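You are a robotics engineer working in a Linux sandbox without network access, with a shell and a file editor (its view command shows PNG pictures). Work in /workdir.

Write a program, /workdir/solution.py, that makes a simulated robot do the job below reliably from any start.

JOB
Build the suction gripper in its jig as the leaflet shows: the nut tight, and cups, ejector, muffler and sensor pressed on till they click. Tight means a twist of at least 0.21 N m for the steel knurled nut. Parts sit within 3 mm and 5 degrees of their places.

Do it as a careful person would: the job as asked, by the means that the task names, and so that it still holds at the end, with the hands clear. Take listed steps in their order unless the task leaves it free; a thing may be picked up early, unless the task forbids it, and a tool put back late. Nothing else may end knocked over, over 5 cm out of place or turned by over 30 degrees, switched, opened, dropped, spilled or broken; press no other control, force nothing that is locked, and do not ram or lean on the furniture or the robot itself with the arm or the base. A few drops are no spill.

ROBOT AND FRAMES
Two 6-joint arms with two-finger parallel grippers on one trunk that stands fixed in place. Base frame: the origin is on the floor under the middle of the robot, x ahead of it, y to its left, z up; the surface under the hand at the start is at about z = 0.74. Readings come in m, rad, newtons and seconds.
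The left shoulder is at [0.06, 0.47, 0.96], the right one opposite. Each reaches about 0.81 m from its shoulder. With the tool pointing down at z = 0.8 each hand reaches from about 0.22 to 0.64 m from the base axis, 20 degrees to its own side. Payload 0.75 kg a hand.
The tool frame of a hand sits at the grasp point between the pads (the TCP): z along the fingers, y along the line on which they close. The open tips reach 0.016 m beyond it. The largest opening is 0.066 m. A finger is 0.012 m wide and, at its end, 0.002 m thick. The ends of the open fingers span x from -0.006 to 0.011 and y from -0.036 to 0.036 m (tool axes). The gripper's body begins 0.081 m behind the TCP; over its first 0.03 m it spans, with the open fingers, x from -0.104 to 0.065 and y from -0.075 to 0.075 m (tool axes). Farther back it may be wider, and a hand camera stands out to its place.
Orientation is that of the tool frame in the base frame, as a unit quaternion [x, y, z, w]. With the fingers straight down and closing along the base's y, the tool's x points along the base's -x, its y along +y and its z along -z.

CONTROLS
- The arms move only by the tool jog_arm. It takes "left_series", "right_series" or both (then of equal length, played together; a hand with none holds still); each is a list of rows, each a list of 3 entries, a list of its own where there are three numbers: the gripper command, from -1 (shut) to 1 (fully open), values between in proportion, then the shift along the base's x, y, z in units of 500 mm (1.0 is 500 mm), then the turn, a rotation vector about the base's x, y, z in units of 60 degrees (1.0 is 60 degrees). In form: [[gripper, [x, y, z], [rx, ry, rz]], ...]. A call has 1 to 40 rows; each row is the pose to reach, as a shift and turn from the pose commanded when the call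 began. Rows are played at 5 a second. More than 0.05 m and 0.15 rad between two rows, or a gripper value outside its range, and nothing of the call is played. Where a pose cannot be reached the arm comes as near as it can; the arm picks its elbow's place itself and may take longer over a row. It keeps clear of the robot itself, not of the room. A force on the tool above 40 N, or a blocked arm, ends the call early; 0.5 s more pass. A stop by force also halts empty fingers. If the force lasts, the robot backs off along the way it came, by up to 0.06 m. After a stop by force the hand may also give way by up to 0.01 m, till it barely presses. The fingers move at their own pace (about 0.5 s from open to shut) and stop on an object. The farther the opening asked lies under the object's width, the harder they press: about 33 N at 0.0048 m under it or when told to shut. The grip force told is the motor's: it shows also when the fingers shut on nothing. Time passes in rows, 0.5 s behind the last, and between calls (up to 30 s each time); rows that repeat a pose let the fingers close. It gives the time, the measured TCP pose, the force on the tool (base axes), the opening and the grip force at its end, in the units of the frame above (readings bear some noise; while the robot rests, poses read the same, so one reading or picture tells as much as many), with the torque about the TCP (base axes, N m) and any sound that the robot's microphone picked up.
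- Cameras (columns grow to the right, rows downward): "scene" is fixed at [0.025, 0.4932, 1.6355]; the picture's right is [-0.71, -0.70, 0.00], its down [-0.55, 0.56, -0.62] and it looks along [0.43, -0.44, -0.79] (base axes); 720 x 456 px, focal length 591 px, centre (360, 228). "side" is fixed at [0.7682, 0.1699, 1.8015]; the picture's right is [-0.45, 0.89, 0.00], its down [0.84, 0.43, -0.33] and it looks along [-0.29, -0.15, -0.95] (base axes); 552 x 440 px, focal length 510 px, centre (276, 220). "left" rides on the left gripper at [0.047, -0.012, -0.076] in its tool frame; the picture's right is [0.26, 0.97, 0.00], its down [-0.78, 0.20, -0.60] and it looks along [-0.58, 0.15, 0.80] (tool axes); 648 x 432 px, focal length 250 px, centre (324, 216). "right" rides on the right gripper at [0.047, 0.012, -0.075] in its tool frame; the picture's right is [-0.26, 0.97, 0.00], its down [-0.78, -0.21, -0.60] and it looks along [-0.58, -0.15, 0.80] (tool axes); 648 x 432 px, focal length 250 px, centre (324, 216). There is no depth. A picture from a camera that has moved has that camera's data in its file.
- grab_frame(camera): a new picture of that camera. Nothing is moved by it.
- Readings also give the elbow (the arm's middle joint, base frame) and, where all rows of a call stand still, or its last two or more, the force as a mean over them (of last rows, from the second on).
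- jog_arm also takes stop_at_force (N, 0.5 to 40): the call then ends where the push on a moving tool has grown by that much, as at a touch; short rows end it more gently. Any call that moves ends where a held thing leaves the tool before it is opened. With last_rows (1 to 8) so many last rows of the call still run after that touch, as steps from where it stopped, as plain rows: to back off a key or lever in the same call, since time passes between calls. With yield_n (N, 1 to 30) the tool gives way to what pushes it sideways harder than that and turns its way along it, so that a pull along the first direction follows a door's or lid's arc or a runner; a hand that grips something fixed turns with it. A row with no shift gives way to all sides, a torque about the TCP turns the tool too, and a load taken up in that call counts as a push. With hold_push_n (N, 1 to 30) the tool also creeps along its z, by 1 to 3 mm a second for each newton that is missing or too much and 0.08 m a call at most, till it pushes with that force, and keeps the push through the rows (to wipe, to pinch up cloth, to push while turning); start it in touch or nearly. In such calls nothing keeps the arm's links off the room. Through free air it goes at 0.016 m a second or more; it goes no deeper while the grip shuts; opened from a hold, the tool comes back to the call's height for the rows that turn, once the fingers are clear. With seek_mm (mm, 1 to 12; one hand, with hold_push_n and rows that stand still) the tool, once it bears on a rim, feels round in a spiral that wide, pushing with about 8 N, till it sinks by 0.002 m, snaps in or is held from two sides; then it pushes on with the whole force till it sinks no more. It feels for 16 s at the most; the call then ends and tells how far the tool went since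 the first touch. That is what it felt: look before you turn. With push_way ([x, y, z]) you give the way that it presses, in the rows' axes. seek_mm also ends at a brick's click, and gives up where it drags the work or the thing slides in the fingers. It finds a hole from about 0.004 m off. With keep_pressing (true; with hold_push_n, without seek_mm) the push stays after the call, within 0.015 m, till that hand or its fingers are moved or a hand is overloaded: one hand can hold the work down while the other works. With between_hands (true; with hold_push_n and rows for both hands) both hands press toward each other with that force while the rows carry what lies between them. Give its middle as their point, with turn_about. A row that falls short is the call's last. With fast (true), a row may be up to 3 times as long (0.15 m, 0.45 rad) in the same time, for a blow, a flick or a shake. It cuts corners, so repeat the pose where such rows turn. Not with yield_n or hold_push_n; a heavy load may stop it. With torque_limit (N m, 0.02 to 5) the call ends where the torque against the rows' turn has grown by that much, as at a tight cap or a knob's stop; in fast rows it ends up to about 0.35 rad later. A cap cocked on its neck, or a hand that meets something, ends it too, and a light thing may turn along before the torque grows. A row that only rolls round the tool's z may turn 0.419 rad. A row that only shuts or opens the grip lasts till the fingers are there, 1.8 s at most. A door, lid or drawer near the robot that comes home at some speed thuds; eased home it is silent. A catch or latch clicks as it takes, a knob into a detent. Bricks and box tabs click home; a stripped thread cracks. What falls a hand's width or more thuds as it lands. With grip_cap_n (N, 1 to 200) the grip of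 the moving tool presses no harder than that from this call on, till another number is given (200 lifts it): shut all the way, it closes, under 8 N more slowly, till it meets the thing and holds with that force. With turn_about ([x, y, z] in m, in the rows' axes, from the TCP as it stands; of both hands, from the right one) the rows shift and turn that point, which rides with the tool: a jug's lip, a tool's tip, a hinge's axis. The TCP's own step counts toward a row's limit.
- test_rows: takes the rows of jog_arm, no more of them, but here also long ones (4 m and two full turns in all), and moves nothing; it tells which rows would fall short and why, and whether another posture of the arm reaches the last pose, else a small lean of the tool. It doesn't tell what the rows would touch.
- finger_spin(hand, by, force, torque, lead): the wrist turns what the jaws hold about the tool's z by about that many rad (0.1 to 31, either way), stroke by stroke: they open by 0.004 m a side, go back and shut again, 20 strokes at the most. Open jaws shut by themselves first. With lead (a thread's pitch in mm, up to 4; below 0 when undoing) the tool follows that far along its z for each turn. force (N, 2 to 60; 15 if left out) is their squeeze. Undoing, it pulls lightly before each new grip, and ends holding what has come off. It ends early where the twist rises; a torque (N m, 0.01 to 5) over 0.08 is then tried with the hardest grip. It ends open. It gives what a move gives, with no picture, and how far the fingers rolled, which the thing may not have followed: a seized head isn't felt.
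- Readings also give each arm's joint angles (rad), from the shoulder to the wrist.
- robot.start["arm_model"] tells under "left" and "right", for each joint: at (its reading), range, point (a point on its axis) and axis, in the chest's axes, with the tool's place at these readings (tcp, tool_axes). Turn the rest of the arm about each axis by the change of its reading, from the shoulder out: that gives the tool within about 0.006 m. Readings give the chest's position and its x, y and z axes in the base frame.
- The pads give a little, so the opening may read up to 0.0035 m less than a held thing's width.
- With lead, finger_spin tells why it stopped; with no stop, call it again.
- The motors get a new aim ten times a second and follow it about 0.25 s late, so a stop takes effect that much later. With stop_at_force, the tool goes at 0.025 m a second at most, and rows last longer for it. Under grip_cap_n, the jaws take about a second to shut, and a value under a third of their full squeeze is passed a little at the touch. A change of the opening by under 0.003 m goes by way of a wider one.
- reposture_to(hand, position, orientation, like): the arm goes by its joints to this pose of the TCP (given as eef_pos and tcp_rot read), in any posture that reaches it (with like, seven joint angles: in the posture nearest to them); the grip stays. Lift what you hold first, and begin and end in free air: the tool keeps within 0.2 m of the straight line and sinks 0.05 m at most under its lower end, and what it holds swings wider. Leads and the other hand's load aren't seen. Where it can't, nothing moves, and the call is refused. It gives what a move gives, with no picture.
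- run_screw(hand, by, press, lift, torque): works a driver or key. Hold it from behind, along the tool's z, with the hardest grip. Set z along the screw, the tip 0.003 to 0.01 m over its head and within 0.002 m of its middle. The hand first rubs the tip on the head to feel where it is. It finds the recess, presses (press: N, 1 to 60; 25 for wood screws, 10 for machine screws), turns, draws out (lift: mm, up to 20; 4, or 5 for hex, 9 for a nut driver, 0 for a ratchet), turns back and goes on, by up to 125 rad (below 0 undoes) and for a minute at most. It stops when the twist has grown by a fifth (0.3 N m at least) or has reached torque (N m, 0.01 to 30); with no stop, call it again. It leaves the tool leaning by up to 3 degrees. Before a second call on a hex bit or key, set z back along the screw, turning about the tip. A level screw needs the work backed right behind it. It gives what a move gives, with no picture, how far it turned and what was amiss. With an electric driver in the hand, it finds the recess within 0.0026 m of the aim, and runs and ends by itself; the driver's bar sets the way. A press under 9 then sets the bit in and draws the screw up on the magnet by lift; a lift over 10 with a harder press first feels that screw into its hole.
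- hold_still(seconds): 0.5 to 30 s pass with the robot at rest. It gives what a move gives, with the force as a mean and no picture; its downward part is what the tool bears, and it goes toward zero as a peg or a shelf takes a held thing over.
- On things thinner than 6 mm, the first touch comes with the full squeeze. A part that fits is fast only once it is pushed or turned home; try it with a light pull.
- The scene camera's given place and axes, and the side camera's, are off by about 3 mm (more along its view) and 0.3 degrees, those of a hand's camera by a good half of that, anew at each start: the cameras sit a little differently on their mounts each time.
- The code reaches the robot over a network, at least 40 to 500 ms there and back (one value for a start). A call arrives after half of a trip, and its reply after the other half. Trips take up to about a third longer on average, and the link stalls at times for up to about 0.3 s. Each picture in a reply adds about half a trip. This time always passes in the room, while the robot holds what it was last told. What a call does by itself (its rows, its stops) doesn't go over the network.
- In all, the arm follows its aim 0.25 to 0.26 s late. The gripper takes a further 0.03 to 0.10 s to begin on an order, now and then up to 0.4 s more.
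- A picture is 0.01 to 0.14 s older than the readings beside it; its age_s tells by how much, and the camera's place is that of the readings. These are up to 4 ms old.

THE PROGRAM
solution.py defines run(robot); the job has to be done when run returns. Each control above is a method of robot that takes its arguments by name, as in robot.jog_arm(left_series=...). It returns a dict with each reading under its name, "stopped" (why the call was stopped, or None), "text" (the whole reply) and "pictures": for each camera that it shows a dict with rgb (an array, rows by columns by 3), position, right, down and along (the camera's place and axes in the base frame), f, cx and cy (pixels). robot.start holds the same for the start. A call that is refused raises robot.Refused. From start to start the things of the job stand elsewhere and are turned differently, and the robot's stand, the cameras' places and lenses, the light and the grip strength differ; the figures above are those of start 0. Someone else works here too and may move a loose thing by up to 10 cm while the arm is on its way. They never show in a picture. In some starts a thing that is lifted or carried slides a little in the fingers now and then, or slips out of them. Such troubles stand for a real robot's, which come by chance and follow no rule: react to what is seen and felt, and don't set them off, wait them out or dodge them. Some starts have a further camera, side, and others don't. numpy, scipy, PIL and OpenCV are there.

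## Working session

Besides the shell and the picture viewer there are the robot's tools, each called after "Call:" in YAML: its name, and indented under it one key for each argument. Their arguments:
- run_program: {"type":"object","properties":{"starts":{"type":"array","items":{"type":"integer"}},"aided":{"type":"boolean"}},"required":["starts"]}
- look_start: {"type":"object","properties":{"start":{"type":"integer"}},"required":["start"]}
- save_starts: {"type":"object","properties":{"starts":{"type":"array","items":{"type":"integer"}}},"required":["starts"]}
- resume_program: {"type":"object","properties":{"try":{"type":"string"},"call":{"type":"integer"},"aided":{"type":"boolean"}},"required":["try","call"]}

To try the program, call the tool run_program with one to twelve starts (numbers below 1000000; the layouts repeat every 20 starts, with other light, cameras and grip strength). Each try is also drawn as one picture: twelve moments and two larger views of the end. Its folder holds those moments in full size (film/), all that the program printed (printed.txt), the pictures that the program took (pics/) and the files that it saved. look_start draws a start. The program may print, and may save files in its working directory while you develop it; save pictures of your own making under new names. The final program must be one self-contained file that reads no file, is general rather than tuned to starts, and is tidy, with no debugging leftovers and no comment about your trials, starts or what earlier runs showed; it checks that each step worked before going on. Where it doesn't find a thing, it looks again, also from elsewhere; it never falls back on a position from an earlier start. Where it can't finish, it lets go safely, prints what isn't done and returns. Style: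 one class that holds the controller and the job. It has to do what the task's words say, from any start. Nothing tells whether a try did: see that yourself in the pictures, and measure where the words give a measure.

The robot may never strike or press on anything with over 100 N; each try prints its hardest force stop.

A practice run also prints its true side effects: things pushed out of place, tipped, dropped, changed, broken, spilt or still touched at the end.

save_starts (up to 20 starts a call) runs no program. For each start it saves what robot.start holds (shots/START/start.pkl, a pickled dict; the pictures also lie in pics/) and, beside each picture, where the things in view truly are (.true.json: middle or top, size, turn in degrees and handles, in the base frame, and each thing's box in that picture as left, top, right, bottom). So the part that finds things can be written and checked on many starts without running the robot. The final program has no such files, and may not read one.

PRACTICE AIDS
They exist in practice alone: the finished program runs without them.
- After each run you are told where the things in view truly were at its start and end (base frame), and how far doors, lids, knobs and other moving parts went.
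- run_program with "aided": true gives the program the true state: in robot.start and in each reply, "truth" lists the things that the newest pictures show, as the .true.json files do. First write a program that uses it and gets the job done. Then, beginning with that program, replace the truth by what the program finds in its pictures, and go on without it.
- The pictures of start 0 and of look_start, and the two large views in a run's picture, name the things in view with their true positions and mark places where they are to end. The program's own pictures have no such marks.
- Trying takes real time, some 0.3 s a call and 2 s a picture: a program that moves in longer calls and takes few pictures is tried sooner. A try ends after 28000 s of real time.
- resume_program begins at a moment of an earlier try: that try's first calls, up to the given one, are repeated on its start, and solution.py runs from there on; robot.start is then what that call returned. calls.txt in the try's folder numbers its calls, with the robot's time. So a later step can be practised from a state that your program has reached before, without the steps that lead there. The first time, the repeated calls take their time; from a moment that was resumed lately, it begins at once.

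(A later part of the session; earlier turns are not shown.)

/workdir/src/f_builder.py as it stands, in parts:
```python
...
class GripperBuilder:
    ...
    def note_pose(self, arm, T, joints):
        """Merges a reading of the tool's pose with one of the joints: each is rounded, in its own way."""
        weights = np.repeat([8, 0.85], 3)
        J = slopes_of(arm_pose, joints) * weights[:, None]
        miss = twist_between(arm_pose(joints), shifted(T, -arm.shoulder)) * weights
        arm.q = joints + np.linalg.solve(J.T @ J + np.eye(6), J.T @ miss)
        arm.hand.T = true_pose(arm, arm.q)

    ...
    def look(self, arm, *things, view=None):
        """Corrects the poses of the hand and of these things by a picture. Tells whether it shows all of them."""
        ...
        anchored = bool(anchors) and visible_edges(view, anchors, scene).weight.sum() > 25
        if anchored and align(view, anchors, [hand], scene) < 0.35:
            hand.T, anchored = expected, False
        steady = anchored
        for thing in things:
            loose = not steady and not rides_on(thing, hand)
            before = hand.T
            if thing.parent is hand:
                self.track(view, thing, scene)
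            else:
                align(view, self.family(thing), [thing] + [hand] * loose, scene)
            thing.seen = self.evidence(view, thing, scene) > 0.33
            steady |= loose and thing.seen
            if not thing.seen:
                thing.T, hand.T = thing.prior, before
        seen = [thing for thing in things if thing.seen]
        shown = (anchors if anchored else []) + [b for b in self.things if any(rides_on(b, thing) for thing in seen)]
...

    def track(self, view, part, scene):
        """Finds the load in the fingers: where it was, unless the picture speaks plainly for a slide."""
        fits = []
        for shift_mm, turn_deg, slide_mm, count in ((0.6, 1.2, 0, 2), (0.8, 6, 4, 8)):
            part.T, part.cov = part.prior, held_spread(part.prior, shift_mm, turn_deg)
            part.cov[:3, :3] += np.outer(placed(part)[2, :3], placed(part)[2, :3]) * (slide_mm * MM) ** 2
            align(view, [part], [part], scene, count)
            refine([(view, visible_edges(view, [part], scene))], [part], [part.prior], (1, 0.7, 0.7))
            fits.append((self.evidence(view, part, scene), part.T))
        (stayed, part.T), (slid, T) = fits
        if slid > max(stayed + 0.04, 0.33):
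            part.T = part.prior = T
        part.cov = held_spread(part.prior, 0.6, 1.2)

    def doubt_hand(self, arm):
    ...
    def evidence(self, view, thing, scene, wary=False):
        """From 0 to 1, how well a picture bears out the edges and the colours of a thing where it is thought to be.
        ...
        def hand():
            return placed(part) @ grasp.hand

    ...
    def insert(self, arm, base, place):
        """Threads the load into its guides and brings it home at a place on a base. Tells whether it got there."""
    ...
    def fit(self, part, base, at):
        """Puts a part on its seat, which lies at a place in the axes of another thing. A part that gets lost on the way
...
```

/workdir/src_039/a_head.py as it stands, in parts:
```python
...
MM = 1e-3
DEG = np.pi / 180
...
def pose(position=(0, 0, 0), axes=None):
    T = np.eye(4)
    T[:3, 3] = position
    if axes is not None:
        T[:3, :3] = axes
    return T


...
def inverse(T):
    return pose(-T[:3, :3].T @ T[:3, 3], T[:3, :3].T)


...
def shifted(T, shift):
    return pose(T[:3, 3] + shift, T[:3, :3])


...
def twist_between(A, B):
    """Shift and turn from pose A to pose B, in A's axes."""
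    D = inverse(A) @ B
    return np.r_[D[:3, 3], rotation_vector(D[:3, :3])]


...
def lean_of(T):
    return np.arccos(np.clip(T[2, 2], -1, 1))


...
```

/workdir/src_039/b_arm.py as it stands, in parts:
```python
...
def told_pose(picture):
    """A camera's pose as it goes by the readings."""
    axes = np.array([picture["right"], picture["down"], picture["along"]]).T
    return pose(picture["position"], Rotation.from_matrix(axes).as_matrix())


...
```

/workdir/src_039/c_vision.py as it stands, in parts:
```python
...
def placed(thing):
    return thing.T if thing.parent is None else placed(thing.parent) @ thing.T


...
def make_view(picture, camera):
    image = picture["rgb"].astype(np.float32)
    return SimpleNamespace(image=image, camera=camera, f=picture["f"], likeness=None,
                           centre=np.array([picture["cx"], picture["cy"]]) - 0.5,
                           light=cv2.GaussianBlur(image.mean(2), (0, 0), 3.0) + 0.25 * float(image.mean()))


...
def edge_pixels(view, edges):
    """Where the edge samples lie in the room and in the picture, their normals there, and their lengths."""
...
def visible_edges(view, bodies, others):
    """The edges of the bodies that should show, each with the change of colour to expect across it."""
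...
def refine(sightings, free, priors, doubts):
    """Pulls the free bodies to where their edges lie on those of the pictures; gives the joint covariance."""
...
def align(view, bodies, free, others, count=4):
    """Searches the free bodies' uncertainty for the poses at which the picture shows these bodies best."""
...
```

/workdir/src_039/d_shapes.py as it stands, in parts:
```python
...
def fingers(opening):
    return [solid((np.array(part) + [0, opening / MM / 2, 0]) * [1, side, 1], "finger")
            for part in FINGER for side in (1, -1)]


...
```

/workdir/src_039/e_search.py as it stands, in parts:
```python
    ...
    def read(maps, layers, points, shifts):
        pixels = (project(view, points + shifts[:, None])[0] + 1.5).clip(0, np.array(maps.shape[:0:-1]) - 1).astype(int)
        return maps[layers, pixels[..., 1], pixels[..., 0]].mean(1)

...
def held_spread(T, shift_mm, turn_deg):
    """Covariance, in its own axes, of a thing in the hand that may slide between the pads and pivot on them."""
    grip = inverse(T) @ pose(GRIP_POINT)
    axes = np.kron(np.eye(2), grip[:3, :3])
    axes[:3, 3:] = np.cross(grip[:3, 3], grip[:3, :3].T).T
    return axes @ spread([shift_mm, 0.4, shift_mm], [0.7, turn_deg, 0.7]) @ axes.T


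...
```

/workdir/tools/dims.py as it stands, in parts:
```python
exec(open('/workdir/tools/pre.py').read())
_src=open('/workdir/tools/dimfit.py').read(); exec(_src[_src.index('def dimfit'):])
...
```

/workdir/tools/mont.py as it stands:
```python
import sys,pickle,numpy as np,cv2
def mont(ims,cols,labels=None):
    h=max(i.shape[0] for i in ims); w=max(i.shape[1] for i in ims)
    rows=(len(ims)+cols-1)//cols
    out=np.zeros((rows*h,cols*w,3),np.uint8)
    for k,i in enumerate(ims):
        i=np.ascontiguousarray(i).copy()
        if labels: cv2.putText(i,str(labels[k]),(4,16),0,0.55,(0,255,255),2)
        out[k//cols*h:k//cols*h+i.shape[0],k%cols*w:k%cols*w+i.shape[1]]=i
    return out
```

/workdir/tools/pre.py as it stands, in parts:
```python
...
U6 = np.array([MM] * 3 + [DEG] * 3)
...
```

```bash
cd /workdir && python3 - <<'EOF'
import pickle,glob,numpy as np,collections
out=collections.defaultdict(list)
for f in sorted(glob.glob('runs/0[2-4]*/rec.pkl')):
    try: r=pickle.load(open(f,'rb'))
    except Exception as e: continue
    if not isinstance(r,dict) or int(f[5:8])<25: continue
    for m in r['moves']:
        if len(m)<11: continue
        n,kind,side,q0,q,aim,extra,F,M,load,clock=m
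        bend=q[2]-np.arctan2(.05955,.3); up=np.hypot(.05955,.3)
        reach=np.sqrt(up**2+.09+2*up*.3*np.cos(bend))
        if reach>.588: out[f,load,side].append((n,round(reach,3)))
for k,v in out.items(): print(k,len(v),v[0],v[-1],max(x[1] for x in v))
EOF
sed -n 200,350p src/c_vision.py
```

```text
('runs/025_start12/rec.pkl', None, 'right') 3 (27, np.float64(0.592)) (72, np.float64(0.588)) 0.592
('runs/025_start12/rec.pkl', 'flange', 'right') 5 (63, np.float64(0.589)) (69, np.float64(0.588)) 0.589
('runs/025_start3/rec.pkl', None, 'right') 1 (23, np.float64(0.591)) (23, np.float64(0.591)) 0.591
('runs/025_start7/rec.pkl', None, 'right') 2 (23, np.float64(0.594)) (27, np.float64(0.589)) 0.594
('runs/025_start7/rec.pkl', 'sensor', 'right') 2 (333, np.float64(0.591)) (347, np.float64(0.588)) 0.591
('runs/029_start10/rec.pkl', None, 'right') 1 (23, np.float64(0.593)) (23, np.float64(0.593)) 0.593
('runs/029_start11/rec.pkl', None, 'right') 2 (23, np.float64(0.594)) (27, np.float64(0.589)) 0.594
('runs/029_start13/rec.pkl', None, 'left') 2 (274, np.float64(0.595)) (343, np.float64(0.594)) 0.595
('runs/029_start13/rec.pkl', None, 'right') 1 (304, np.float64(0.595)) (304, np.float64(0.595)) 0.595
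('runs/029_start2/rec.pkl', 'flange', 'left') 199 (71, np.float64(0.598)) (630, np.float64(0.6)) 0.605
('runs/029_start4/rec.pkl', None, 'right') 1 (23, np.float64(0.594)) (23, np.float64(0.594)) 0.594
('runs/029_start6/rec.pkl', None, 'right') 1 (23, np.float64(0.592)) (23, np.float64(0.592)) 0.592
('runs/029_start8/rec.pkl', None, 'right') 1 (23, np.float64(0.591)) (23, np.float64(0.591)) 0.591
('runs/029_start9/rec.pkl', None, 'right') 1 (23, np.float64(0.596)) (23, np.float64(0.596)) 0.596
('runs/030_start0/rec.pkl', None, 'right') 3 (23, np.float64(0.594)) (281, np.float64(0.594)) 0.594
('runs/030_start1/rec.pkl', None, 'right') 9 (23, np.float64(0.591)) (329, np.float64(0.594)) 0.595
('runs/030_start1/rec.pkl', None, 'left') 2 (360, np.float64(0.594)) (362, np.float64(0.594)) 0.594
('runs/030_start14/rec.pkl', None, 'right') 1 (23, np.float64(0.594)) (23, np.float64(0.594)) 0.594
('runs/030_start14/rec.pkl', 'flange', 'right') 11 (69, np.float64(0.59)) (82, np.float64(0.59)) 0.59
('runs/030_start15/rec.pkl', None, 'right') 5 (23, np.float64(0.594)) (244, np.float64(0.594)) 0.594
('runs/030_start16/rec.pkl', None, 'right') 2 (23, np.float64(0.594)) (219, np.float64(0.595)) 0.595
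('runs/030_start17/rec.pkl', None, 'right') 2 (23, np.float64(0.593)) (27, np.float64(0.592)) 0.593
('runs/030_start17/rec.pkl', None, 'left') 5 (87, np.float64(0.593)) (213, np.float64(0.594)) 0.594
('runs/030_start18/rec.pkl', None, 'right') 1 (23, np.float64(0.592)) (23, np.float64(0.592)) 0.592
('runs/030_start18/rec.pkl', 'flange', 'left') 3 (79, np.float64(0.593)) (84, np.float64(0.594)) 0.594
('runs/030_start2/rec.pkl', None, 'right') 1 (27, np.float64(0.592)) (27, np.float64(0.592)) 0.592
('runs/030_start3/rec.pkl', None, 'right') 1 (23, np.float64(0.594)) (23, np.float64(0.594)) 0.594
('runs/030_start5/rec.pkl', None, 'right') 13 (492, np.float64(0.594)) (1700, np.float64(0.594)) 0.595
('runs/030_start7/rec.pkl', None, 'right') 2 (23, np.float64(0.594)) (27, np.float64(0.588)) 0.594
('runs/030_start9/rec.pkl', None, 'right') 1 (23, np.float64(0.595)) (23, np.float64(0.595)) 0.595
    grey_pair = ~vivid & (np.ptp(change, axis=1) < 10) & (np.abs(change.mean(1)) < 10)
    darkest = (a == STUFF["black"]) | (b == STUFF["black"])
    change[darkest & ~vivid] = np.where(a == STUFF["black"], 1.0, -1.0)[darkest & ~vivid, None]
    edges.signed = (a != b) & (vivid | darkest | ~(FICKLE[a] | FICKLE[b] | grey_pair))
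    edges.filter = np.where(edges.signed[:, None], unit(change), 3 ** -0.5)
    crowded = (sides[2][1] != a) | (sides[3][1] != b)
    edges.weight = np.minimum(lengths / 3, 1) * np.where(a == b, 0.3, 1) * np.where(crowded, 0.4, 1)
    edges.outer = a != b
    distance = np.linalg.norm(points - eye, axis=1)
    by_finger = np.any([(side[1] == STUFF["finger"]) & ((side[0] < distance) | ~vivid) for side in sides], axis=0)
    keep_edges(edges, ((a != b) | (crease & (a != STUFF["black"]))) & ~by_finger)
    return edges


def runs_along(view, edges, bodies):
    """Which of some edge samples lie, in a picture, on an edge of these other bodies."""
    _, pixels, normals, _ = edge_pixels(view, edges)
    _, their_pixels, their_normals, lengths = edge_pixels(view, visible_edges(view, bodies, []))
    offsets = pixels[:, None] - their_pixels
    close = (np.abs(np.sum(offsets * their_normals, 2)) < 2.5) & (np.linalg.norm(offsets, axis=2) < 3 + lengths / 2)
    return np.any(close & (np.abs(normals @ their_normals.T) > 0.92), axis=1)


def contrast(edges, slopes, light):
    """How strongly the colour slopes (samples x places x rgb) look like the expected edges."""
    along = np.einsum("npc,nc->np", slopes, edges.filter)
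    return np.where(edges.signed[:, None], along, np.linalg.norm(slopes, axis=2)) / light


def pixel_jacobian(view, edges, points, free):
    """How the samples move in the picture (samples x 2 x 6 per free body) as the free bodies shift and turn."""
    C = placed(view.camera)
    local = moved(inverse(C), points)
    lens = np.zeros((len(points), 2, 3))
    lens[:, 0, 0] = lens[:, 1, 1] = 1
    lens[:, :, 2] = -local[:, :2] / local[:, 2:]
    lens = (lens * (view.f / local[:, 2])[:, None, None]) @ C[:3, :3].T
    blocks = []
    for thing in free:
        T = placed(thing)
        sign = np.array([rides_on(b, thing) for b in edges.bodies], float)[edges.owner] - rides_on(view.camera, thing)
        shift = lens @ T[:3, :3] * sign[:, None, None]
        blocks += [shift, np.cross(moved(inverse(T), points)[:, None], shift)]
    return np.concatenate(blocks, axis=2)


def nearest_edges(view, edges, pixels, normals, doubt):
    """For each sample the offset (pixels, along its normal) and strength of the likeliest edge in the picture."""
    span = int(np.clip(np.ceil(2.5 * doubt.max()), 3, 14))
    offsets = np.arange(-span - 1, span + 1.1, 0.5)
    places = pixels[:, None] + offsets[:, None] * normals[:, None]
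    sideways = normals[:, None, ::-1] * [1, -1]
    profile = sum(sample(view.image, places + k * sideways) for k in (-1, 0, 1)) / 3
    strength = contrast(edges, (profile[:, 3:] - profile[:, :-3]) / 1.5, sample(view.light, pixels)[:, None])
    strength = (strength[:, 1:] + strength[:, :-1]) / 2
    before, here, after, offsets = strength[:, :-2], strength[:, 1:-1], strength[:, 2:], offsets[3:-3]
    merit = np.where((here >= before) & (here > after) & (here > 0), np.abs(here) ** 0.7, 0)
    merit = merit * np.exp(-0.5 * (offsets / doubt[:, None]) ** 2)
    rows, best = np.arange(len(pixels)), merit.argmax(1)
    before, here, after = before[rows, best], here[rows, best], after[rows, best]
    fine = np.clip(0.25 * (before - after) / np.minimum(before - 2 * here + after, -1e-9), -0.25, 0.25)
    return offsets[best] + fine, np.where(merit[rows, best] > 0, here, 0)


def prior_information(free):
    information = np.zeros((6 * len(free),) * 2)
    for k, thing in enumerate(free):
        information[6 * k:6 * k + 6, 6 * k:6 * k + 6] = np.linalg.inv(thing.cov + 1e-13 * np.eye(6))
    return information


def refine(sightings, free, priors, doubts):
    """Pulls the free bodies to where their edges lie on those of the pictures; gives the joint covariance."""
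    prior = prior_information(free)
    for doubt in doubts:
        hessian = prior.copy()
        pull = prior @ np.concatenate([twist_between(b.T, T) for b, T in zip(free, priors)])
        for view, edges in sightings:
            if len(edges.points) == 0:
                continue
            points, pixels, normals, _ = edge_pixels(view, edges)
            offset, strength = nearest_edges(view, edges, pixels, normals, np.full(len(pixels), doubt + 0.6))
            clear = strength ** 2 / (strength ** 2 + 0.035 ** 2) * inside(view, pixels, 2)
            weight = edges.weight * clear / (1 + (offset / doubt) ** 2) / max(1.2, doubt) ** 2
            J = np.einsum("nk,nkj->nj", normals, pixel_jacobian(view, edges, points, free))
            hessian += J.T @ (J * weight[:, None])
            pull += J.T @ (weight * offset)
            edges.offset, edges.match = offset, clear * np.exp(-0.5 * (offset / 0.9) ** 2)
        step = np.linalg.solve(hessian, pull)
        for k, thing in enumerate(free):
            thing.T = thing.T @ twist_pose(step[6 * k:6 * k + 6])
    return np.linalg.inv(hessian)


def coarse_guesses(view, edges, free, count):
    """The best few steps of the free bodies, from a grid over the ways in which their edges may be displaced."""
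    few = SimpleNamespace(**vars(edges))
    keep_edges(few, evenly(edges.weight * np.where(edges.signed, 1, 0.5), 220))
    points, pixels, normals, _ = edge_pixels(view, few)
    root = np.linalg.cholesky(np.linalg.inv(prior_information(free)))
    J = pixel_jacobian(view, few, points, free) @ root
    _, sizes, ways = np.linalg.svd(np.einsum("nk,nkj->nj", normals, J) / np.sqrt(len(pixels)), full_matrices=False)
    pitch = 1.0
    while np.prod(2 * np.floor(2.8 * sizes[:4] / pitch) + 1) > 6000:
        pitch *= 1.15
    halves = np.floor(2.8 * sizes[:4] / pitch)
    axes = [np.arange(-n, n + 1) * pitch / max(size, 1e-9) for n, size in zip(halves, sizes)]
    grid = np.stack(np.meshgrid(*axes, indexing="ij"), -1).reshape(-1, 4)
    grid = grid[np.linalg.norm(grid, axis=1) < 3.3]
    blur = round(max(0.8, 0.6 * pitch), 1)
    smooth = cv2.GaussianBlur(view.image, (0, 0), blur)
    places = pixels[:, None] + np.einsum("nkj,gj->ngk", J @ ways[:4].T, grid)
    slopes = sum(sample(cv2.Sobel(smooth, cv2.CV_32F, 1 - k, k, scale=0.125), places) * normals[:, k, None, None]
                 for k in (0, 1))
    strength = contrast(few, slopes, sample(view.light, places)) * np.hypot(blur, 1) * inside(view, places, 1)
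    merit = np.tanh(np.maximum(strength, -0.02) / 0.12).mean(0) - 0.004 * np.sum(grid ** 2, 1)
    guesses = []
    while len(guesses) < count and merit.max() > -1:
        best = grid[merit.argmax()]
        guesses.append(root @ ways[:4].T @ best)
        merit[np.linalg.norm((grid - best) * sizes[:4], axis=1) < max(2.5, 1.8 * pitch)] = -1
    return guesses, pitch


def support(edges, thing=None):
    """The share of a body's expected outline that the picture bears out, and how much of it there is."""
    weight = edges.weight * np.where(edges.outer, 1, 0.3)
    if thing is not None:
        weight = weight * np.array([b is thing for b in edges.bodies])[edges.owner]
    total = weight.sum()
    return (float(weight @ edges.match / total) if total > 0 else 0.0), float(total)


def align(view, bodies, free, others, count=4):
    """Searches the free bodies' uncertainty for the poses at which the picture shows these bodies best."""
    priors = [b.T for b in free]
    edges = visible_edges(view, bodies, others)
    if edges.weight.sum() < 4:
        return 0.0
    guesses, pitch = coarse_guesses(view, edges, free, count)
    information, results = prior_information(free), []
    for guess in guesses:
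        for k, thing in enumerate(free):
            thing.T = priors[k] @ twist_pose(guess[6 * k:6 * k + 6])
        refine([(view, edges)], free, priors, np.geomspace(max(1.2, pitch), 0.7, 7))
        step = np.concatenate([twist_between(T, b.T) for b, T in zip(free, priors)])
        results.append((support(edges)[0] - 0.004 * step @ information @ step, [b.T for b in free]))
    merit, poses = max(results, key=lambda result: result[0])
    for thing, T in zip(free, poses):
        thing.T = T
    return merit
```

```bash
cd /workdir && grep -n -A12 "^def held_spread\|^def resting_spread" src/*.py; cat tools/pre.py; sed -n 119,150p runs/040_start213/log.txt | cut -c1-220; ls runs/040_start213 | grep pre_ | tr '\n' ' '
```

```text
src/e_search.py:153:def resting_spread(T, period, shift_mm, turn_deg, sink_mm=0.15, lean_deg=0.15):
src/e_search.py-154-    """Covariance, in its own axes, of a thing that may slide and turn on a level face. A round one keeps its axes."""
src/e_search.py-155-    axes = np.kron(np.eye(2), T[:3, :3])
src/e_search.py-156-    axes[:, 5] *= bool(period)
src/e_search.py-157-    return axes.T @ spread([shift_mm, shift_mm, sink_mm], [lean_deg, lean_deg, turn_deg]) @ axes + spread(0.01, 0.1)
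src/e_search.py-158-
src/e_search.py-159-
src/e_search.py:160:def held_spread(T, shift_mm, turn_deg):
src/e_search.py-161-    """Covariance, in its own axes, of a thing in the hand that may slide between the pads and pivot on them."""
src/e_search.py-162-    grip = inverse(T) @ pose(GRIP_POINT)
src/e_search.py-163-    axes = np.kron(np.eye(2), grip[:3, :3])
src/e_search.py-164-    axes[:3, 3:] = np.cross(grip[:3, 3], grip[:3, :3].T).T
src/e_search.py-165-    return axes @ spread([shift_mm, 0.4, shift_mm], [0.7, turn_deg, 0.7]) @ axes.T
src/e_search.py-166-
src/e_search.py-167-
src/e_search.py-168-def boss_merits(view, flange, others, yaws):
src/e_search.py-169-    """How well a picture of the flange from below bears out each of some turns of its square boss."""
src/e_search.py-170-    copy = body(flange.shape, placed(flange), spread(3, [1, 1, 0.1]))
src/e_search.py-171-    align(view, [copy], [copy], others)
src/e_search.py-172-    centred, copy.cov, merits = copy.T, spread(1, [1, 1, 0.1]), []
exec(open('/workdir/tools/dev.py').read())
exec(compile(open('/workdir/src/f_builder.py').read(),'f','exec'))
U6 = np.array([MM] * 3 + [DEG] * 3)
def load(run,n,reshape=True):
    "builder, arm, things, view as they were just before look n"
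    p=pickle.load(open(f'/workdir/runs/{run}/pre_{n}.pkl','rb'))
    b=GripperBuilder.__new__(GripperBuilder); b.__dict__.update(p['state'])
    if reshape:
        for t in b.things: t.shape=SHAPES[t.name]
    arm=getattr(b,p['side']); return b,arm,[b.things[k] for k in p['things']],make_view(p['pic'],arm.camera)
def raw(view,centre,w,h,zoom):
    x0=int(np.clip(centre[0]-w/2,0,view.image.shape[1]-w));y0=int(np.clip(centre[1]-h/2,0,view.image.shape[0]-h))
    im=view.image[y0:y0+h,x0:x0+w]; im=np.clip(im*min(2.5,115/im.mean()),0,255).astype(np.uint8)[::-1,::-1,::-1]
    return cv2.resize(im,None,fx=zoom,fy=zoom,interpolation=cv2.INTER_CUBIC)
route right stem 3.2 final tilt [30.01 30.  ] heading [59.98 44.01] to [571.39 -78.52 762.  ] cpu 0.8
95 glide left by [ 0.  0. 30.] miss [-0.53  0.01 -1.48] qerr [-0.  4. -3. -2.  6.  2.] F [-0.7, -0.3, -7.9]
96 travel left tcp [363.86 433.28 950.14] q [-0.08 -0.19  2.16 -0.    1.11 -0.08] miss [-0.14  0.88 -0.86] t 280.2
97 travel right tcp [369.35 -17.14 841.83] q [ 1.    0.55  1.63  0.05  0.4  -0.14] miss [-0.36  0.49  0.87] t 285.2
98 look right anch hand [ 0.22 -0.92 -1.06 -0.23 -0.19 -0.01] sup 0.84
       stem ok [0.58] v1.0 moved [ 0.12 -0.02  0.    0.06  0.03 -0.  ] at [380.5    1.06 740.  ] true [380.    0.2 771. ] yaw -29.0 tilt 0 d [-0.55 -0.84 -0.  ]
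99 glide right by [  5.64  13.65 -52.13] miss [-0.97  0.51  2.18] qerr [ -0.  -6.   4.  17.  -3. -16.] F [-4.6, -5.3, 1.3]
100 look right anch hand [-0.16 -0.14 -0.31 -0.    0.02  0.02] sup 0.85
       stem ok [0.65] v1.0 moved [ 0.26 -0.01 -0.04  0.1  -0.01  0.  ] at [380.64   1.28 739.97] true [380.    0.2 771. ] yaw -29.0 tilt 0 d [-0.73 -1.03  0.03]
101 glide right by [  2.89   5.71 -22.55] miss [0.09 0.09 0.47] qerr [-0. -1. -0.  1.  1.  0.] F [2.6, 2.8, -0.8]
102 look right anch hand [ 0.38  0.05  0.22 -0.03  0.   -0.  ] sup 0.83
       stem ok [0.68] v1.0 moved [ 0.08 -0.16  0.03  0.03 -0.   -0.  ] at [380.81   1.27 739.99] true [380.    0.2 771. ] yaw -29.0 tilt 0 d [-0.92 -1.01  0.01]
103 jaws 0.0 -> 14.5 force 27.1
104 look right anch hand [-0.13 -0.01  0.19  0.11 -0.01 -0.02] sup 0.81
       stem ok [0.63] v1.0 moved [-0.77 -1.19  0.04  0.41 -0.06  0.  ] at [381.45   0.01 740.03] true [380.98  -0.81 771.  ] yaw -29.0 tilt 1 d [-0.75 -0.63 -0.03]
105 glide right by [ 0.  0. 25.] miss [-0.37 -0.42 -2.74] qerr [-1.  5. -1.  7. -0. -9.] F [2.1, 2.1, -3.7]
106 travel right tcp [561.89 -86.36 840.6 ] q [ 0.68  0.8   1.15  0.05  0.64 -0.17] miss [-0.32  0.23  1.62] t 299.8
107 look right anch hand [ 0.11 -0.04  1.26 -0.06 -0.03 -0.04] sup 0.83
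       stem ok [0.79] v1.0 moved [-0.34  0.19  0.36  0.27  0.48 -0.  ] at [563.87 -86.   810.96] true [563.68 -86.64 843.  ] yaw -45.0 tilt 0 d [-0.52 -0.76  1.04]
108 glide right by [  6.27   6.64 -33.98] miss [-0.13  0.13  0.21] qerr [-1.  1. -5.  4.  7. -2.] F [-11.5, -10.0, -1.7]
109 look right anch hand [ 0.04  0.13 -0.06 -0.05  0.09  0.03] sup 0.81
       stem ok [0.78] v1.0 moved [-0.53  0.12  0.16  0.1   0.59 -0.01] at [570.04 -80.35 776.96] true [569.77 -80.73 809.  ] yaw -45.0 tilt 0 d [-0.74 -0.6   1.04]
110 bear stem 2.4  [-2.2 -0.4 15. ] -> [ 0.1  1.   7.1  0.3 -0.4 -0. ] F [1.3, 1.0, 5.2] 
111 bear stem 4.0  [0.1 1.  7.1] -> [ 0.7  0.5  0.5  0.3 -0.7 -0.2] F [3.7, 1.3, 6.5] 
112 look right anch hand [-0.13  0.12 -0.38  0.04 -0.    0.05] sup 0.82
       stem ok [0.74] v0.9 moved [-0.38  0.01  0.04 -0.05  0.62 -0.01] at [571.46 -78.91 762.11] true [571.79 -79.76 794.  ] yaw -45.0 tilt 1 d [ 0.24 -0.79  0.89]
note insert stem right True tries 1 end [-0.2 -0.3  0.1] lean 0.2 call 112
114 jaws 28.0 -> 27.7 force 0.2
115 glide right by [-10.05  -9.19  48.11] miss [ 0.32 -0.99 -2.09] qerr [-1.  3.  2. -0. -3.  4.] F [-4.7, -4.8, -2.2]
116 look right anch hand [ 0.03 -0.25  0.42 -0.   -0.04 -0.08] sup 0.81
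       stem ok [0.68] v0.8 moved [ 0.14 -0.42 -1.23  0.54  2.02 -0.  ] at [571.78 -78.73 760.77] true [571.8  -78.76 793.  ] yaw -45.0 tilt 0 d [-0.96 -0.58  1.25]
note release stem True ('seen', 0.68, array([ 0.1, -0.4, -1.2,  0.5,  2. , -0. ]))
pre_100.pkl pre_102.pkl pre_104.pkl pre_107.pkl pre_109.pkl pre_112.pkl pre_116.pkl pre_121.pkl pre_123.pkl pre_126.pkl pre_128.pkl pre_133.pkl pre_135.pkl pre_138.pkl pre_142.pkl pre_147.pkl pre_149.pkl pre_15.pkl pre_151.pkl pre_155.pkl pre_159.pkl pre_161.pkl pre_164.pkl pre_168.pkl pre_17.pkl pre_173.pkl pre_175.pkl pre_177.pkl pre_180.pkl pre_184.pkl pre_186.pkl pre_189.pkl pre_19.pkl pre_193.pkl pre_21.pkl pre_24.pkl pre_26.pkl pre_28.pkl pre_30.pkl pre_32.pkl pre_34.pkl pre_37.pkl pre_40.pkl pre_42.pkl pre_45.pkl pre_48.pkl pre_60.pkl pre_62.pkl pre_66.pkl pre_70.pkl pre_74.pkl pre_76.pkl pre_79.pkl pre_83.pkl pre_88.pkl pre_94.pkl pre_98.pkl 
```

```bash
cd /workdir && cat > tools/t_slide.py <<'EOF'
exec(open('/workdir/tools/pre.py').read())
import json,sys,time
sys.path.insert(0,'/workdir/tools')
from mont import mont
def pic(n):
    d='/workdir/runs/039_start213/pics/'+n
    p=json.load(open(d+'.json')); p['rgb']=cv2.imread(d+'.png')[...,::-1]; return p
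def ov(view,part,scene):
    e=visible_edges(view,[part],scene); px=edge_pixels(view,e)[1]
    im=cv2.resize(np.clip(view.image*1.5,0,255).astype(np.uint8)[...,::-1],None,fx=2,fy=2,interpolation=cv2.INTER_CUBIC)
    for p in px: cv2.circle(im,tuple(((p+.5)*2*16-8).astype(int)),12,(0,255,0),-1,cv2.LINE_AA,4)
    return im[::-1,::-1][280:800,460:860]
b,arm,things,view=load('040_start213',107); part=things[0]; T0=part.prior; ims=[]
for n,op in (('161_right',.0145),('165_right',.0068),('167_right',.0068),('179_right',.0068),('182_right',.0068),('220_right',.0068),('227_right',.0068)):
    p=pic(n); b.note_pose(arm,told_pose(p)@inverse(arm.told_mount),arm.q)
    arm.opening=op; arm.hand.shape=fingers(op); view=make_view(p,arm.camera); t=time.time()
    b.look(arm,part,view=view)
    P=placed(part); print(n,part.seen,round(b.evidence(view,part,b.things+[arm.hand]),2),(twist_between(T0,part.T)/U6).round(1),'at',(P[:3,3]*1e3).round(1),'lean',round(lean_of(P)/DEG,1),'tilt',round(180-lean_of(arm.hand.T)/DEG),round(time.time()-t,1))
    ims.append(ov(view,part,b.things+[arm.hand]))
cv2.imwrite('/workdir/v/slide.png',mont(ims,4))
EOF
python3 tools/t_slide.py
```

```text
161_right True 0.71 [-1.   0.  -0.2 -0.6  0.4 -0. ] at [388.5 -33.7 750.2] lean 14.6 tilt 16 0.6
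165_right False 0.26 [-1.   0.  -0.2 -0.6  0.4 -0. ] at [ 547.3 -118.9  816.8] lean 4.0 tilt 27 0.6
167_right True 0.41 [ 2.1 -0.8 -3.5 -2.1 -9.7  0. ] at [565.1 -87.3 790.3] lean 9.8 tilt 29 0.6
179_right True 0.62 [  6.3  -0.1  -8.8  -0.9 -18.1   0. ] at [572.1 -78.2 762.6] lean 16.6 tilt 28 0.6
182_right True 0.61 [  7.6   0.1  -8.9  -0.6 -20.    0.1] at [573.4 -76.3 764.5] lean 17.6 tilt 27 0.7
220_right True 0.4 [ 14.3   0.2  -5.   -0.6 -36.2   0.1] at [577.5 -72.1 771.1] lean 32.4 tilt 26 0.8
227_right True 0.52 [ 17.    0.1  -2.7  -0.7 -39.8   0.1] at [ 402.4 -123.7  774.7] lean 9.4 tilt 4 0.7
```

View /workdir/v/slide.png

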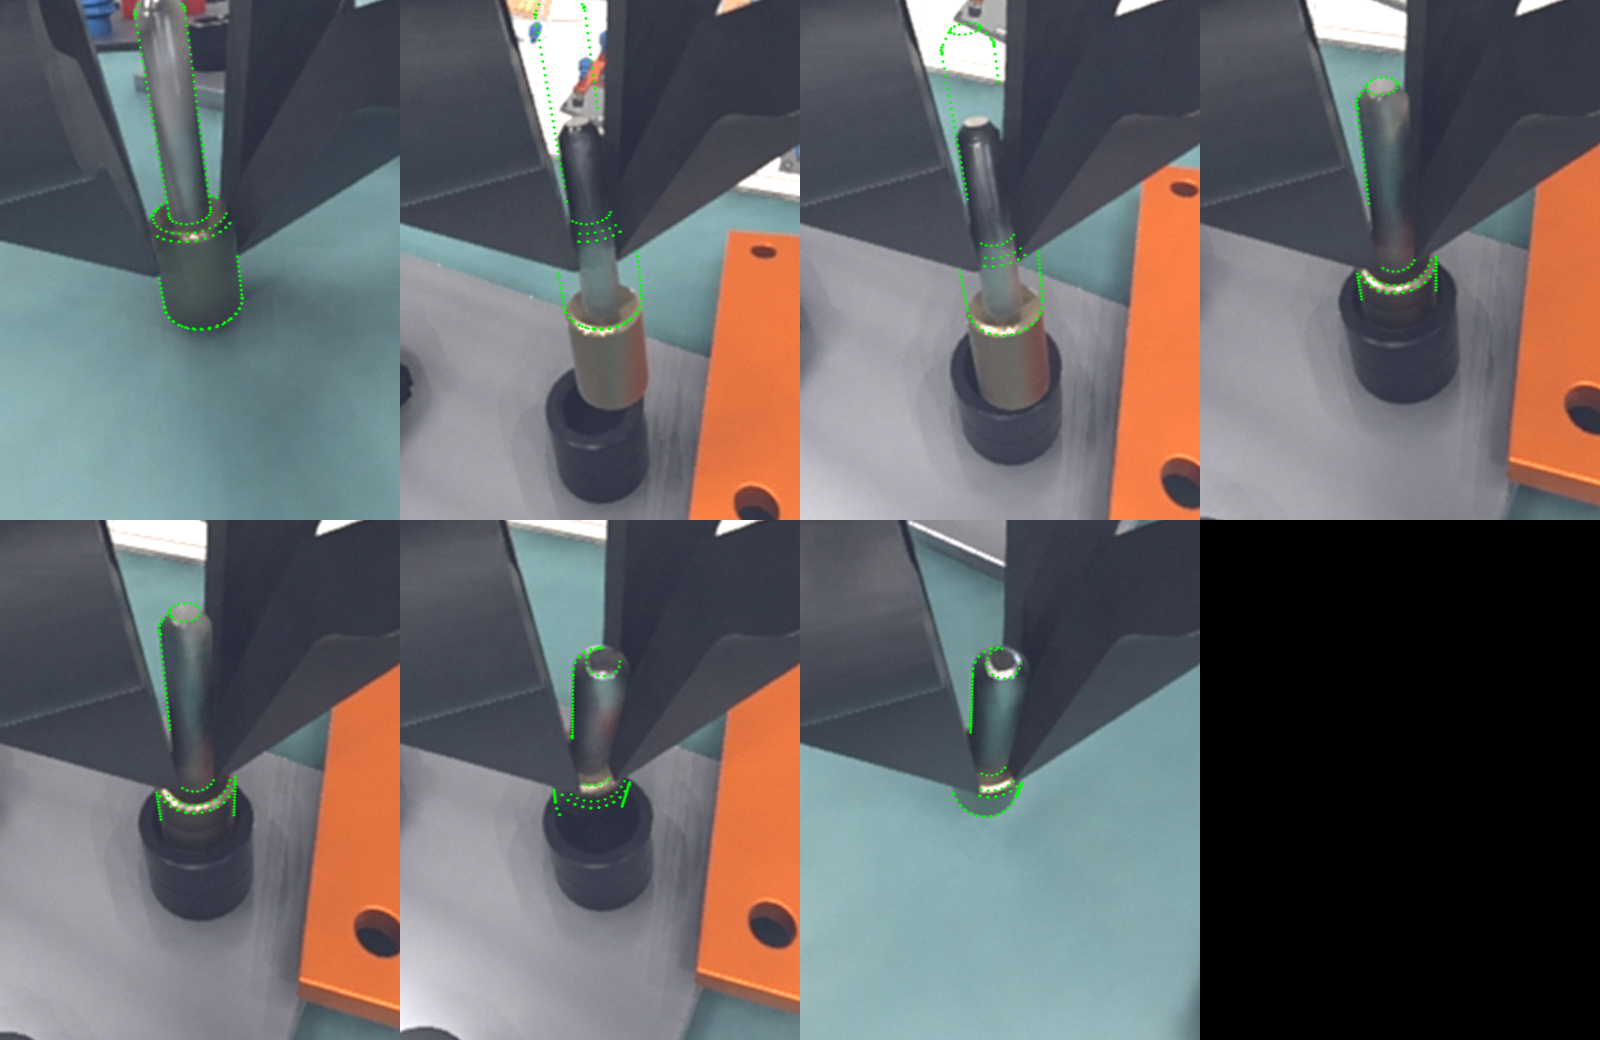

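```bash
cd /workdir && cat > tools/ed.py <<'EOF'
class Ed:
    def __init__(s,p): s.p='/workdir/src/'+p; s.s=open(s.p).read()
    def rep(s,a,b):
        assert s.s.count(a)==1,(a,s.s.count(a)); s.s=s.s.replace(a,b); return s
    def save(s): open(s.p,'w').write(s.s)
EOF
python3 - <<'EOF'
import sys; sys.path.insert(0,'tools')
from ed import Ed
e=Ed('f_builder.py')
e.rep("self.track(view, thing, scene)","self.track(view, arm, scene)")
e.rep('''    def track(self, view, part, scene):
        """Finds the load in the fingers: where it was, unless the picture speaks plainly for a slide."""
        fits = []
        for shift_mm, turn_deg, slide_mm, count in ((0.6, 1.2, 0, 2), (0.8, 6, 4, 8)):
            part.T, part.cov = part.prior, held_spread(part.prior, shift_mm, turn_deg)
            part.cov[:3, :3] += np.outer(placed(part)[2, :3], placed(part)[2, :3]) * (slide_mm * MM) ** 2
            align(view, [part], [part], scene, count)
            refine([(view, visible_edges(view, [part], scene))], [part], [part.prior], (1, 0.7, 0.7))
            fits.append((self.evidence(view, part, scene), part.T))
        (stayed, part.T), (slid, T) = fits
        if slid > max(stayed + 0.04, 0.33):
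            part.T = part.prior = T
        part.cov = held_spread(part.prior, 0.6, 1.2)
''','''    def fit_load(self, view, part, scene, drop_mm, loose):
        """Fits the load to a picture, from some way below where it was. Gives the merit and the pose."""
        shift_mm, turn_deg, slide_mm, count = (0.8, 6, 4, 8) if loose else (0.6, 1.2, 0, 2)
        part.T = start = shifted(part.prior, -drop_mm * MM * part.parent.T[2, :3])
        part.cov = held_spread(start, shift_mm, turn_deg)
        part.cov[:3, :3] += np.outer(placed(part)[2, :3], placed(part)[2, :3]) * (slide_mm * MM) ** 2
        align(view, [part], [part], scene, count)
        refine([(view, visible_edges(view, [part], scene))], [part], [start], (1, 0.7, 0.7))
        return self.evidence(view, part, scene), part.T

    def track(self, view, arm, scene):
        """Finds the load in the fingers: where it was, unless the picture speaks plainly for a slide. It is sought
        further down if it does not show, or if the jaws have closed on a thinner piece of it."""
        part, thinner = arm.load, arm.opening < arm.grasp.width - 5 * MM
        stayed, T = self.fit_load(view, part, scene, 0, False)
        drops = range(0, 33, 8) if thinner or stayed < 0.33 else [0]
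        slid, moved_to = max((self.fit_load(view, part, scene, drop, True) for drop in drops), key=lambda fit: fit[0])
        if slid > max(stayed + 0.04, 0.33):
            T = part.prior = moved_to
            arm.grasp.width = arm.opening + 1 * MM if thinner else arm.grasp.width
        part.T, part.cov = T, held_spread(part.prior, 0.6, 1.2)
''')
e.save()
EOF
python3 tools/t_slide.py
```

```text
161_right True 0.71 [-1.   0.  -0.2 -0.6  0.4 -0. ] at [388.5 -33.7 750.2] lean 14.6 tilt 16 0.6
165_right True 0.39 [ -1.3   0.2 -22.4   0.2   2.2  -0. ] at [ 546.5 -120.3  794.6] lean 5.4 tilt 27 1.4
167_right True 0.67 [ -1.3  -0.  -22.4  -0.2   2.2  -0. ] at [562.3 -89.4 771.4] lean 2.8 tilt 29 0.8
179_right True 0.37 [  5.8   0.3 -20.3   0.4  -8.6   0.1] at [569.5 -82.  752.6] lean 7.1 tilt 28 1.0
182_right True 0.53 [  6.4   0.7 -17.3   1.  -10.4   0.1] at [570.2 -80.2 757.6] lean 8.1 tilt 27 0.7
220_right False 0.07 [  6.4   0.7 -17.3   1.  -10.4   0.1] at [569.2 -80.8 760.8] lean 6.8 tilt 26 1.0
227_right False 0.04 [  6.4   0.7 -17.3   1.  -10.4   0.1] at [ 390.5 -136.1  768.9] lean 21.0 tilt 4 1.1
```

View /workdir/v/slide.png

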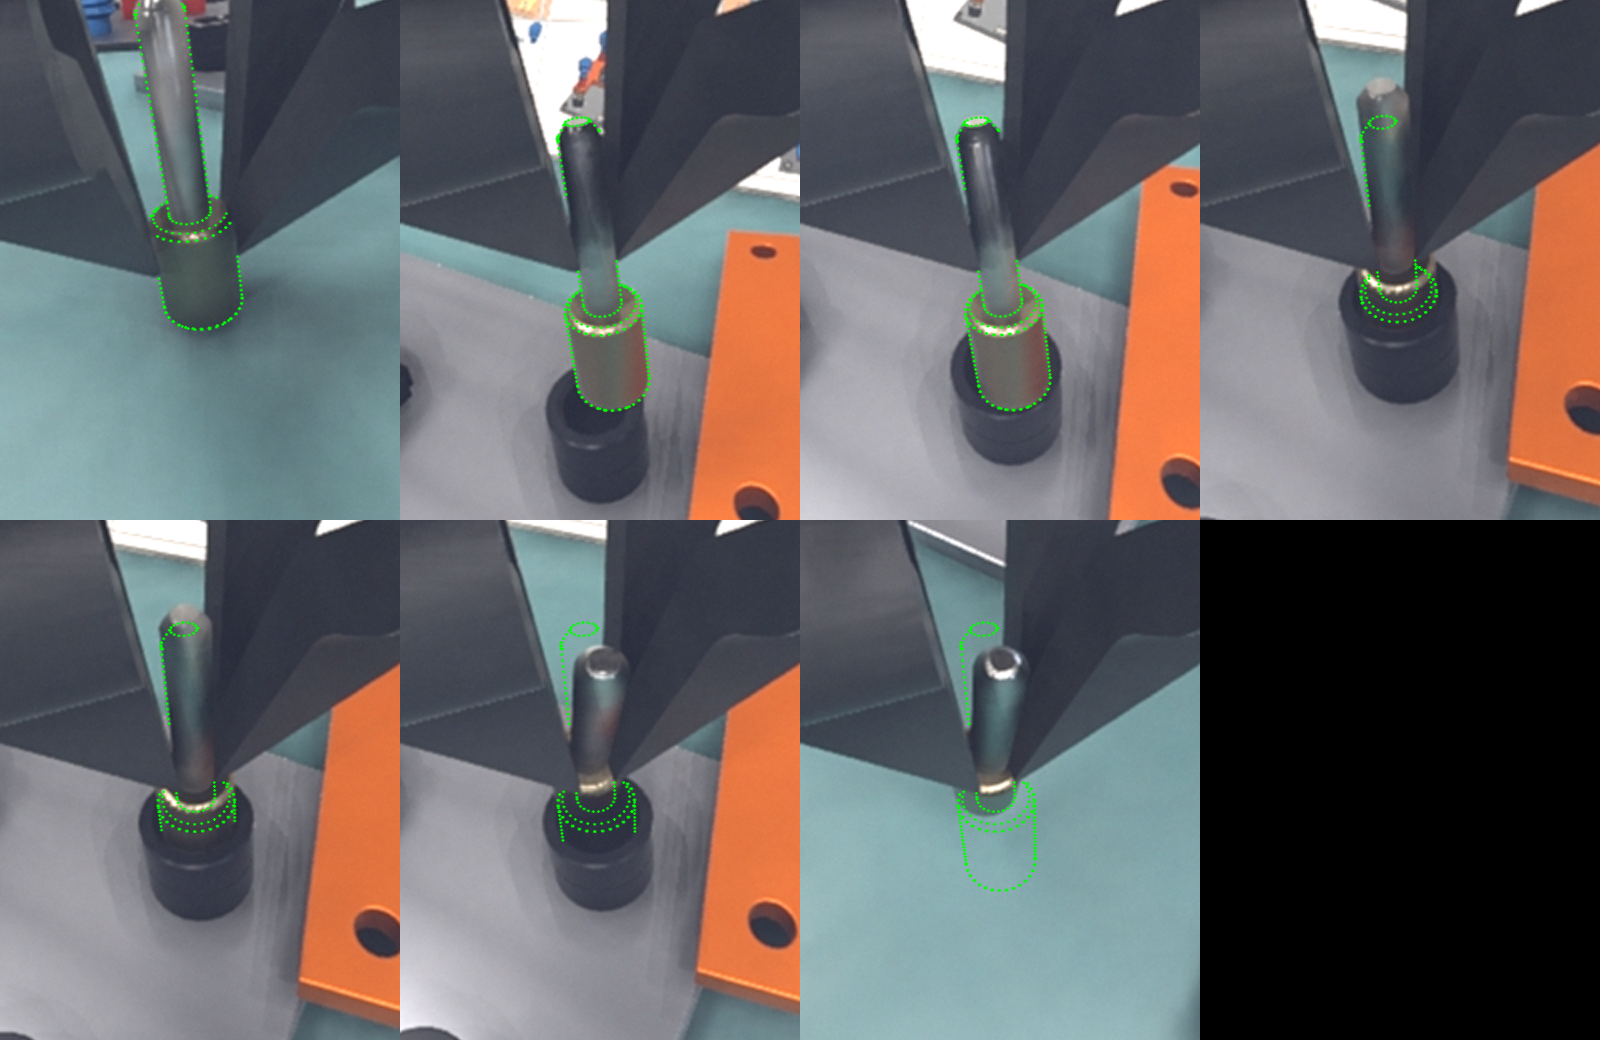

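```bash
cd /workdir && cat > tools/t_held.py <<'EOF'
exec(open('/workdir/tools/pre.py').read())
import glob,sys,re
cnt={};
for run in sys.argv[1:]:
    for f in sorted(glob.glob(f'/workdir/runs/{run}/pre_*.pkl'),key=lambda f:int(re.findall(r'\d+',f)[-1])):
        n=int(re.findall(r'\d+',f)[-1])
        try: b,arm,things,view=load(run,n)
        except Exception as e: continue
        if arm.load is None or not any(t is arm.load for t in things): continue
        part=arm.load; fits=[]; orig=b.fit_load
        def spy(view,part,scene,d,l):
            r=orig(view,part,scene,d,l); fits.append((d,l,r[0],r[1])); return r
        b.fit_load=spy; P=part.prior; thinner=arm.opening<arm.grasp.width-.005; w=arm.grasp.width
        b.look(arm,*things,view=view)
        c=cnt.setdefault(part.name,[0,0,0,[]]); c[0]+=1; c[1]+=fits[0][2]<.33; c[2]+=thinner; c[3].append(round((w-arm.opening)*1e3,1))
        if len(fits)>2: print(run,n,part.name,'thinner' if thinner else '',[(d,round(m,2),round(twist_between(P,T)[2]*1e3)) for d,l,m,T in fits],flush=True)
print({k:(v[:3],min(v[3]),max(v[3])) for k,v in cnt.items()})
EOF
(python3 tools/t_held.py 029_start4 029_start6 029_start8 029_start13 > v/h1.txt 2>&1 & python3 tools/t_held.py 029_start9 029_start10 029_start11 040_start213 > v/h2.txt 2>&1; wait); cat v/h1.txt v/h2.txt | cut -c1-400 | tail -50
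```

```text
029_start4 250 frame  [(0, 0.33, 4), (0, 0.64, 5), (8, 0.64, 5), (16, 0.63, 5), (24, 0.03, -29), (32, 0.04, -31)]
029_start4 720 sleeve  [(0, 0.28, 0), (0, 0.28, 0), (8, 0.28, 0), (16, 0.16, -4), (24, 0.0, -24), (32, 0.0, -32)]
029_start6 695 sleeve  [(0, 0.25, 0), (0, 0.26, 0), (8, 0.26, 0), (16, 0.1, -16), (24, 0.0, -24), (32, 0.07, -32)]
029_start8 700 sleeve  [(0, 0.3, 0), (0, 0.39, 0), (8, 0.39, 0), (16, 0.19, -4), (24, 0.06, -24), (32, 0.05, -32)]
029_start8 728 sleeve  [(0, 0.2, 0), (0, 0.25, 0), (8, 0.3, 0), (16, 0.2, -6), (24, 0.0, -24), (32, 0.0, -32)]
{'flange': ([13, 0, 0], 0.7, 1.5), 'stem': ([55, 0, 0], 1.3, 1.7), 'frame': ([16, 1, 0], 0.2, 0.6), 'nut': ([10, 0, 0], 0.8, 1.3), 'ejector': ([12, 0, 0], 0.7, 1.1), 'sensor': ([12, 0, 0], 0.8, 1.2), 'muffler': ([12, 0, 0], 1.3, 1.6), 'sleeve': ([42, 4, 0], 0.8, 1.7), 'cup': ([42, 0, 0], 0.9, 1.9)}
029_start9 203 stem  [(0, 0.3, 0), (0, 0.3, 0), (8, 0.24, -12), (16, 0.34, -14), (24, 0.32, -27), (32, 0.34, -34)]
{'flange': ([12, 0, 0], 1.0, 1.5), 'stem': ([56, 1, 0], 1.2, 1.8), 'frame': ([11, 0, 0], 0.4, 0.6), 'nut': ([9, 0, 0], 0.6, 1.2), 'ejector': ([12, 0, 0], 0.8, 1.1), 'sensor': ([19, 0, 0], 0.8, 1.3), 'muffler': ([12, 0, 0], 1.1, 1.6), 'sleeve': ([36, 0, 0], 1.0, 1.8), 'cup': ([28, 0, 0], 1.0, 1.9)}
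```

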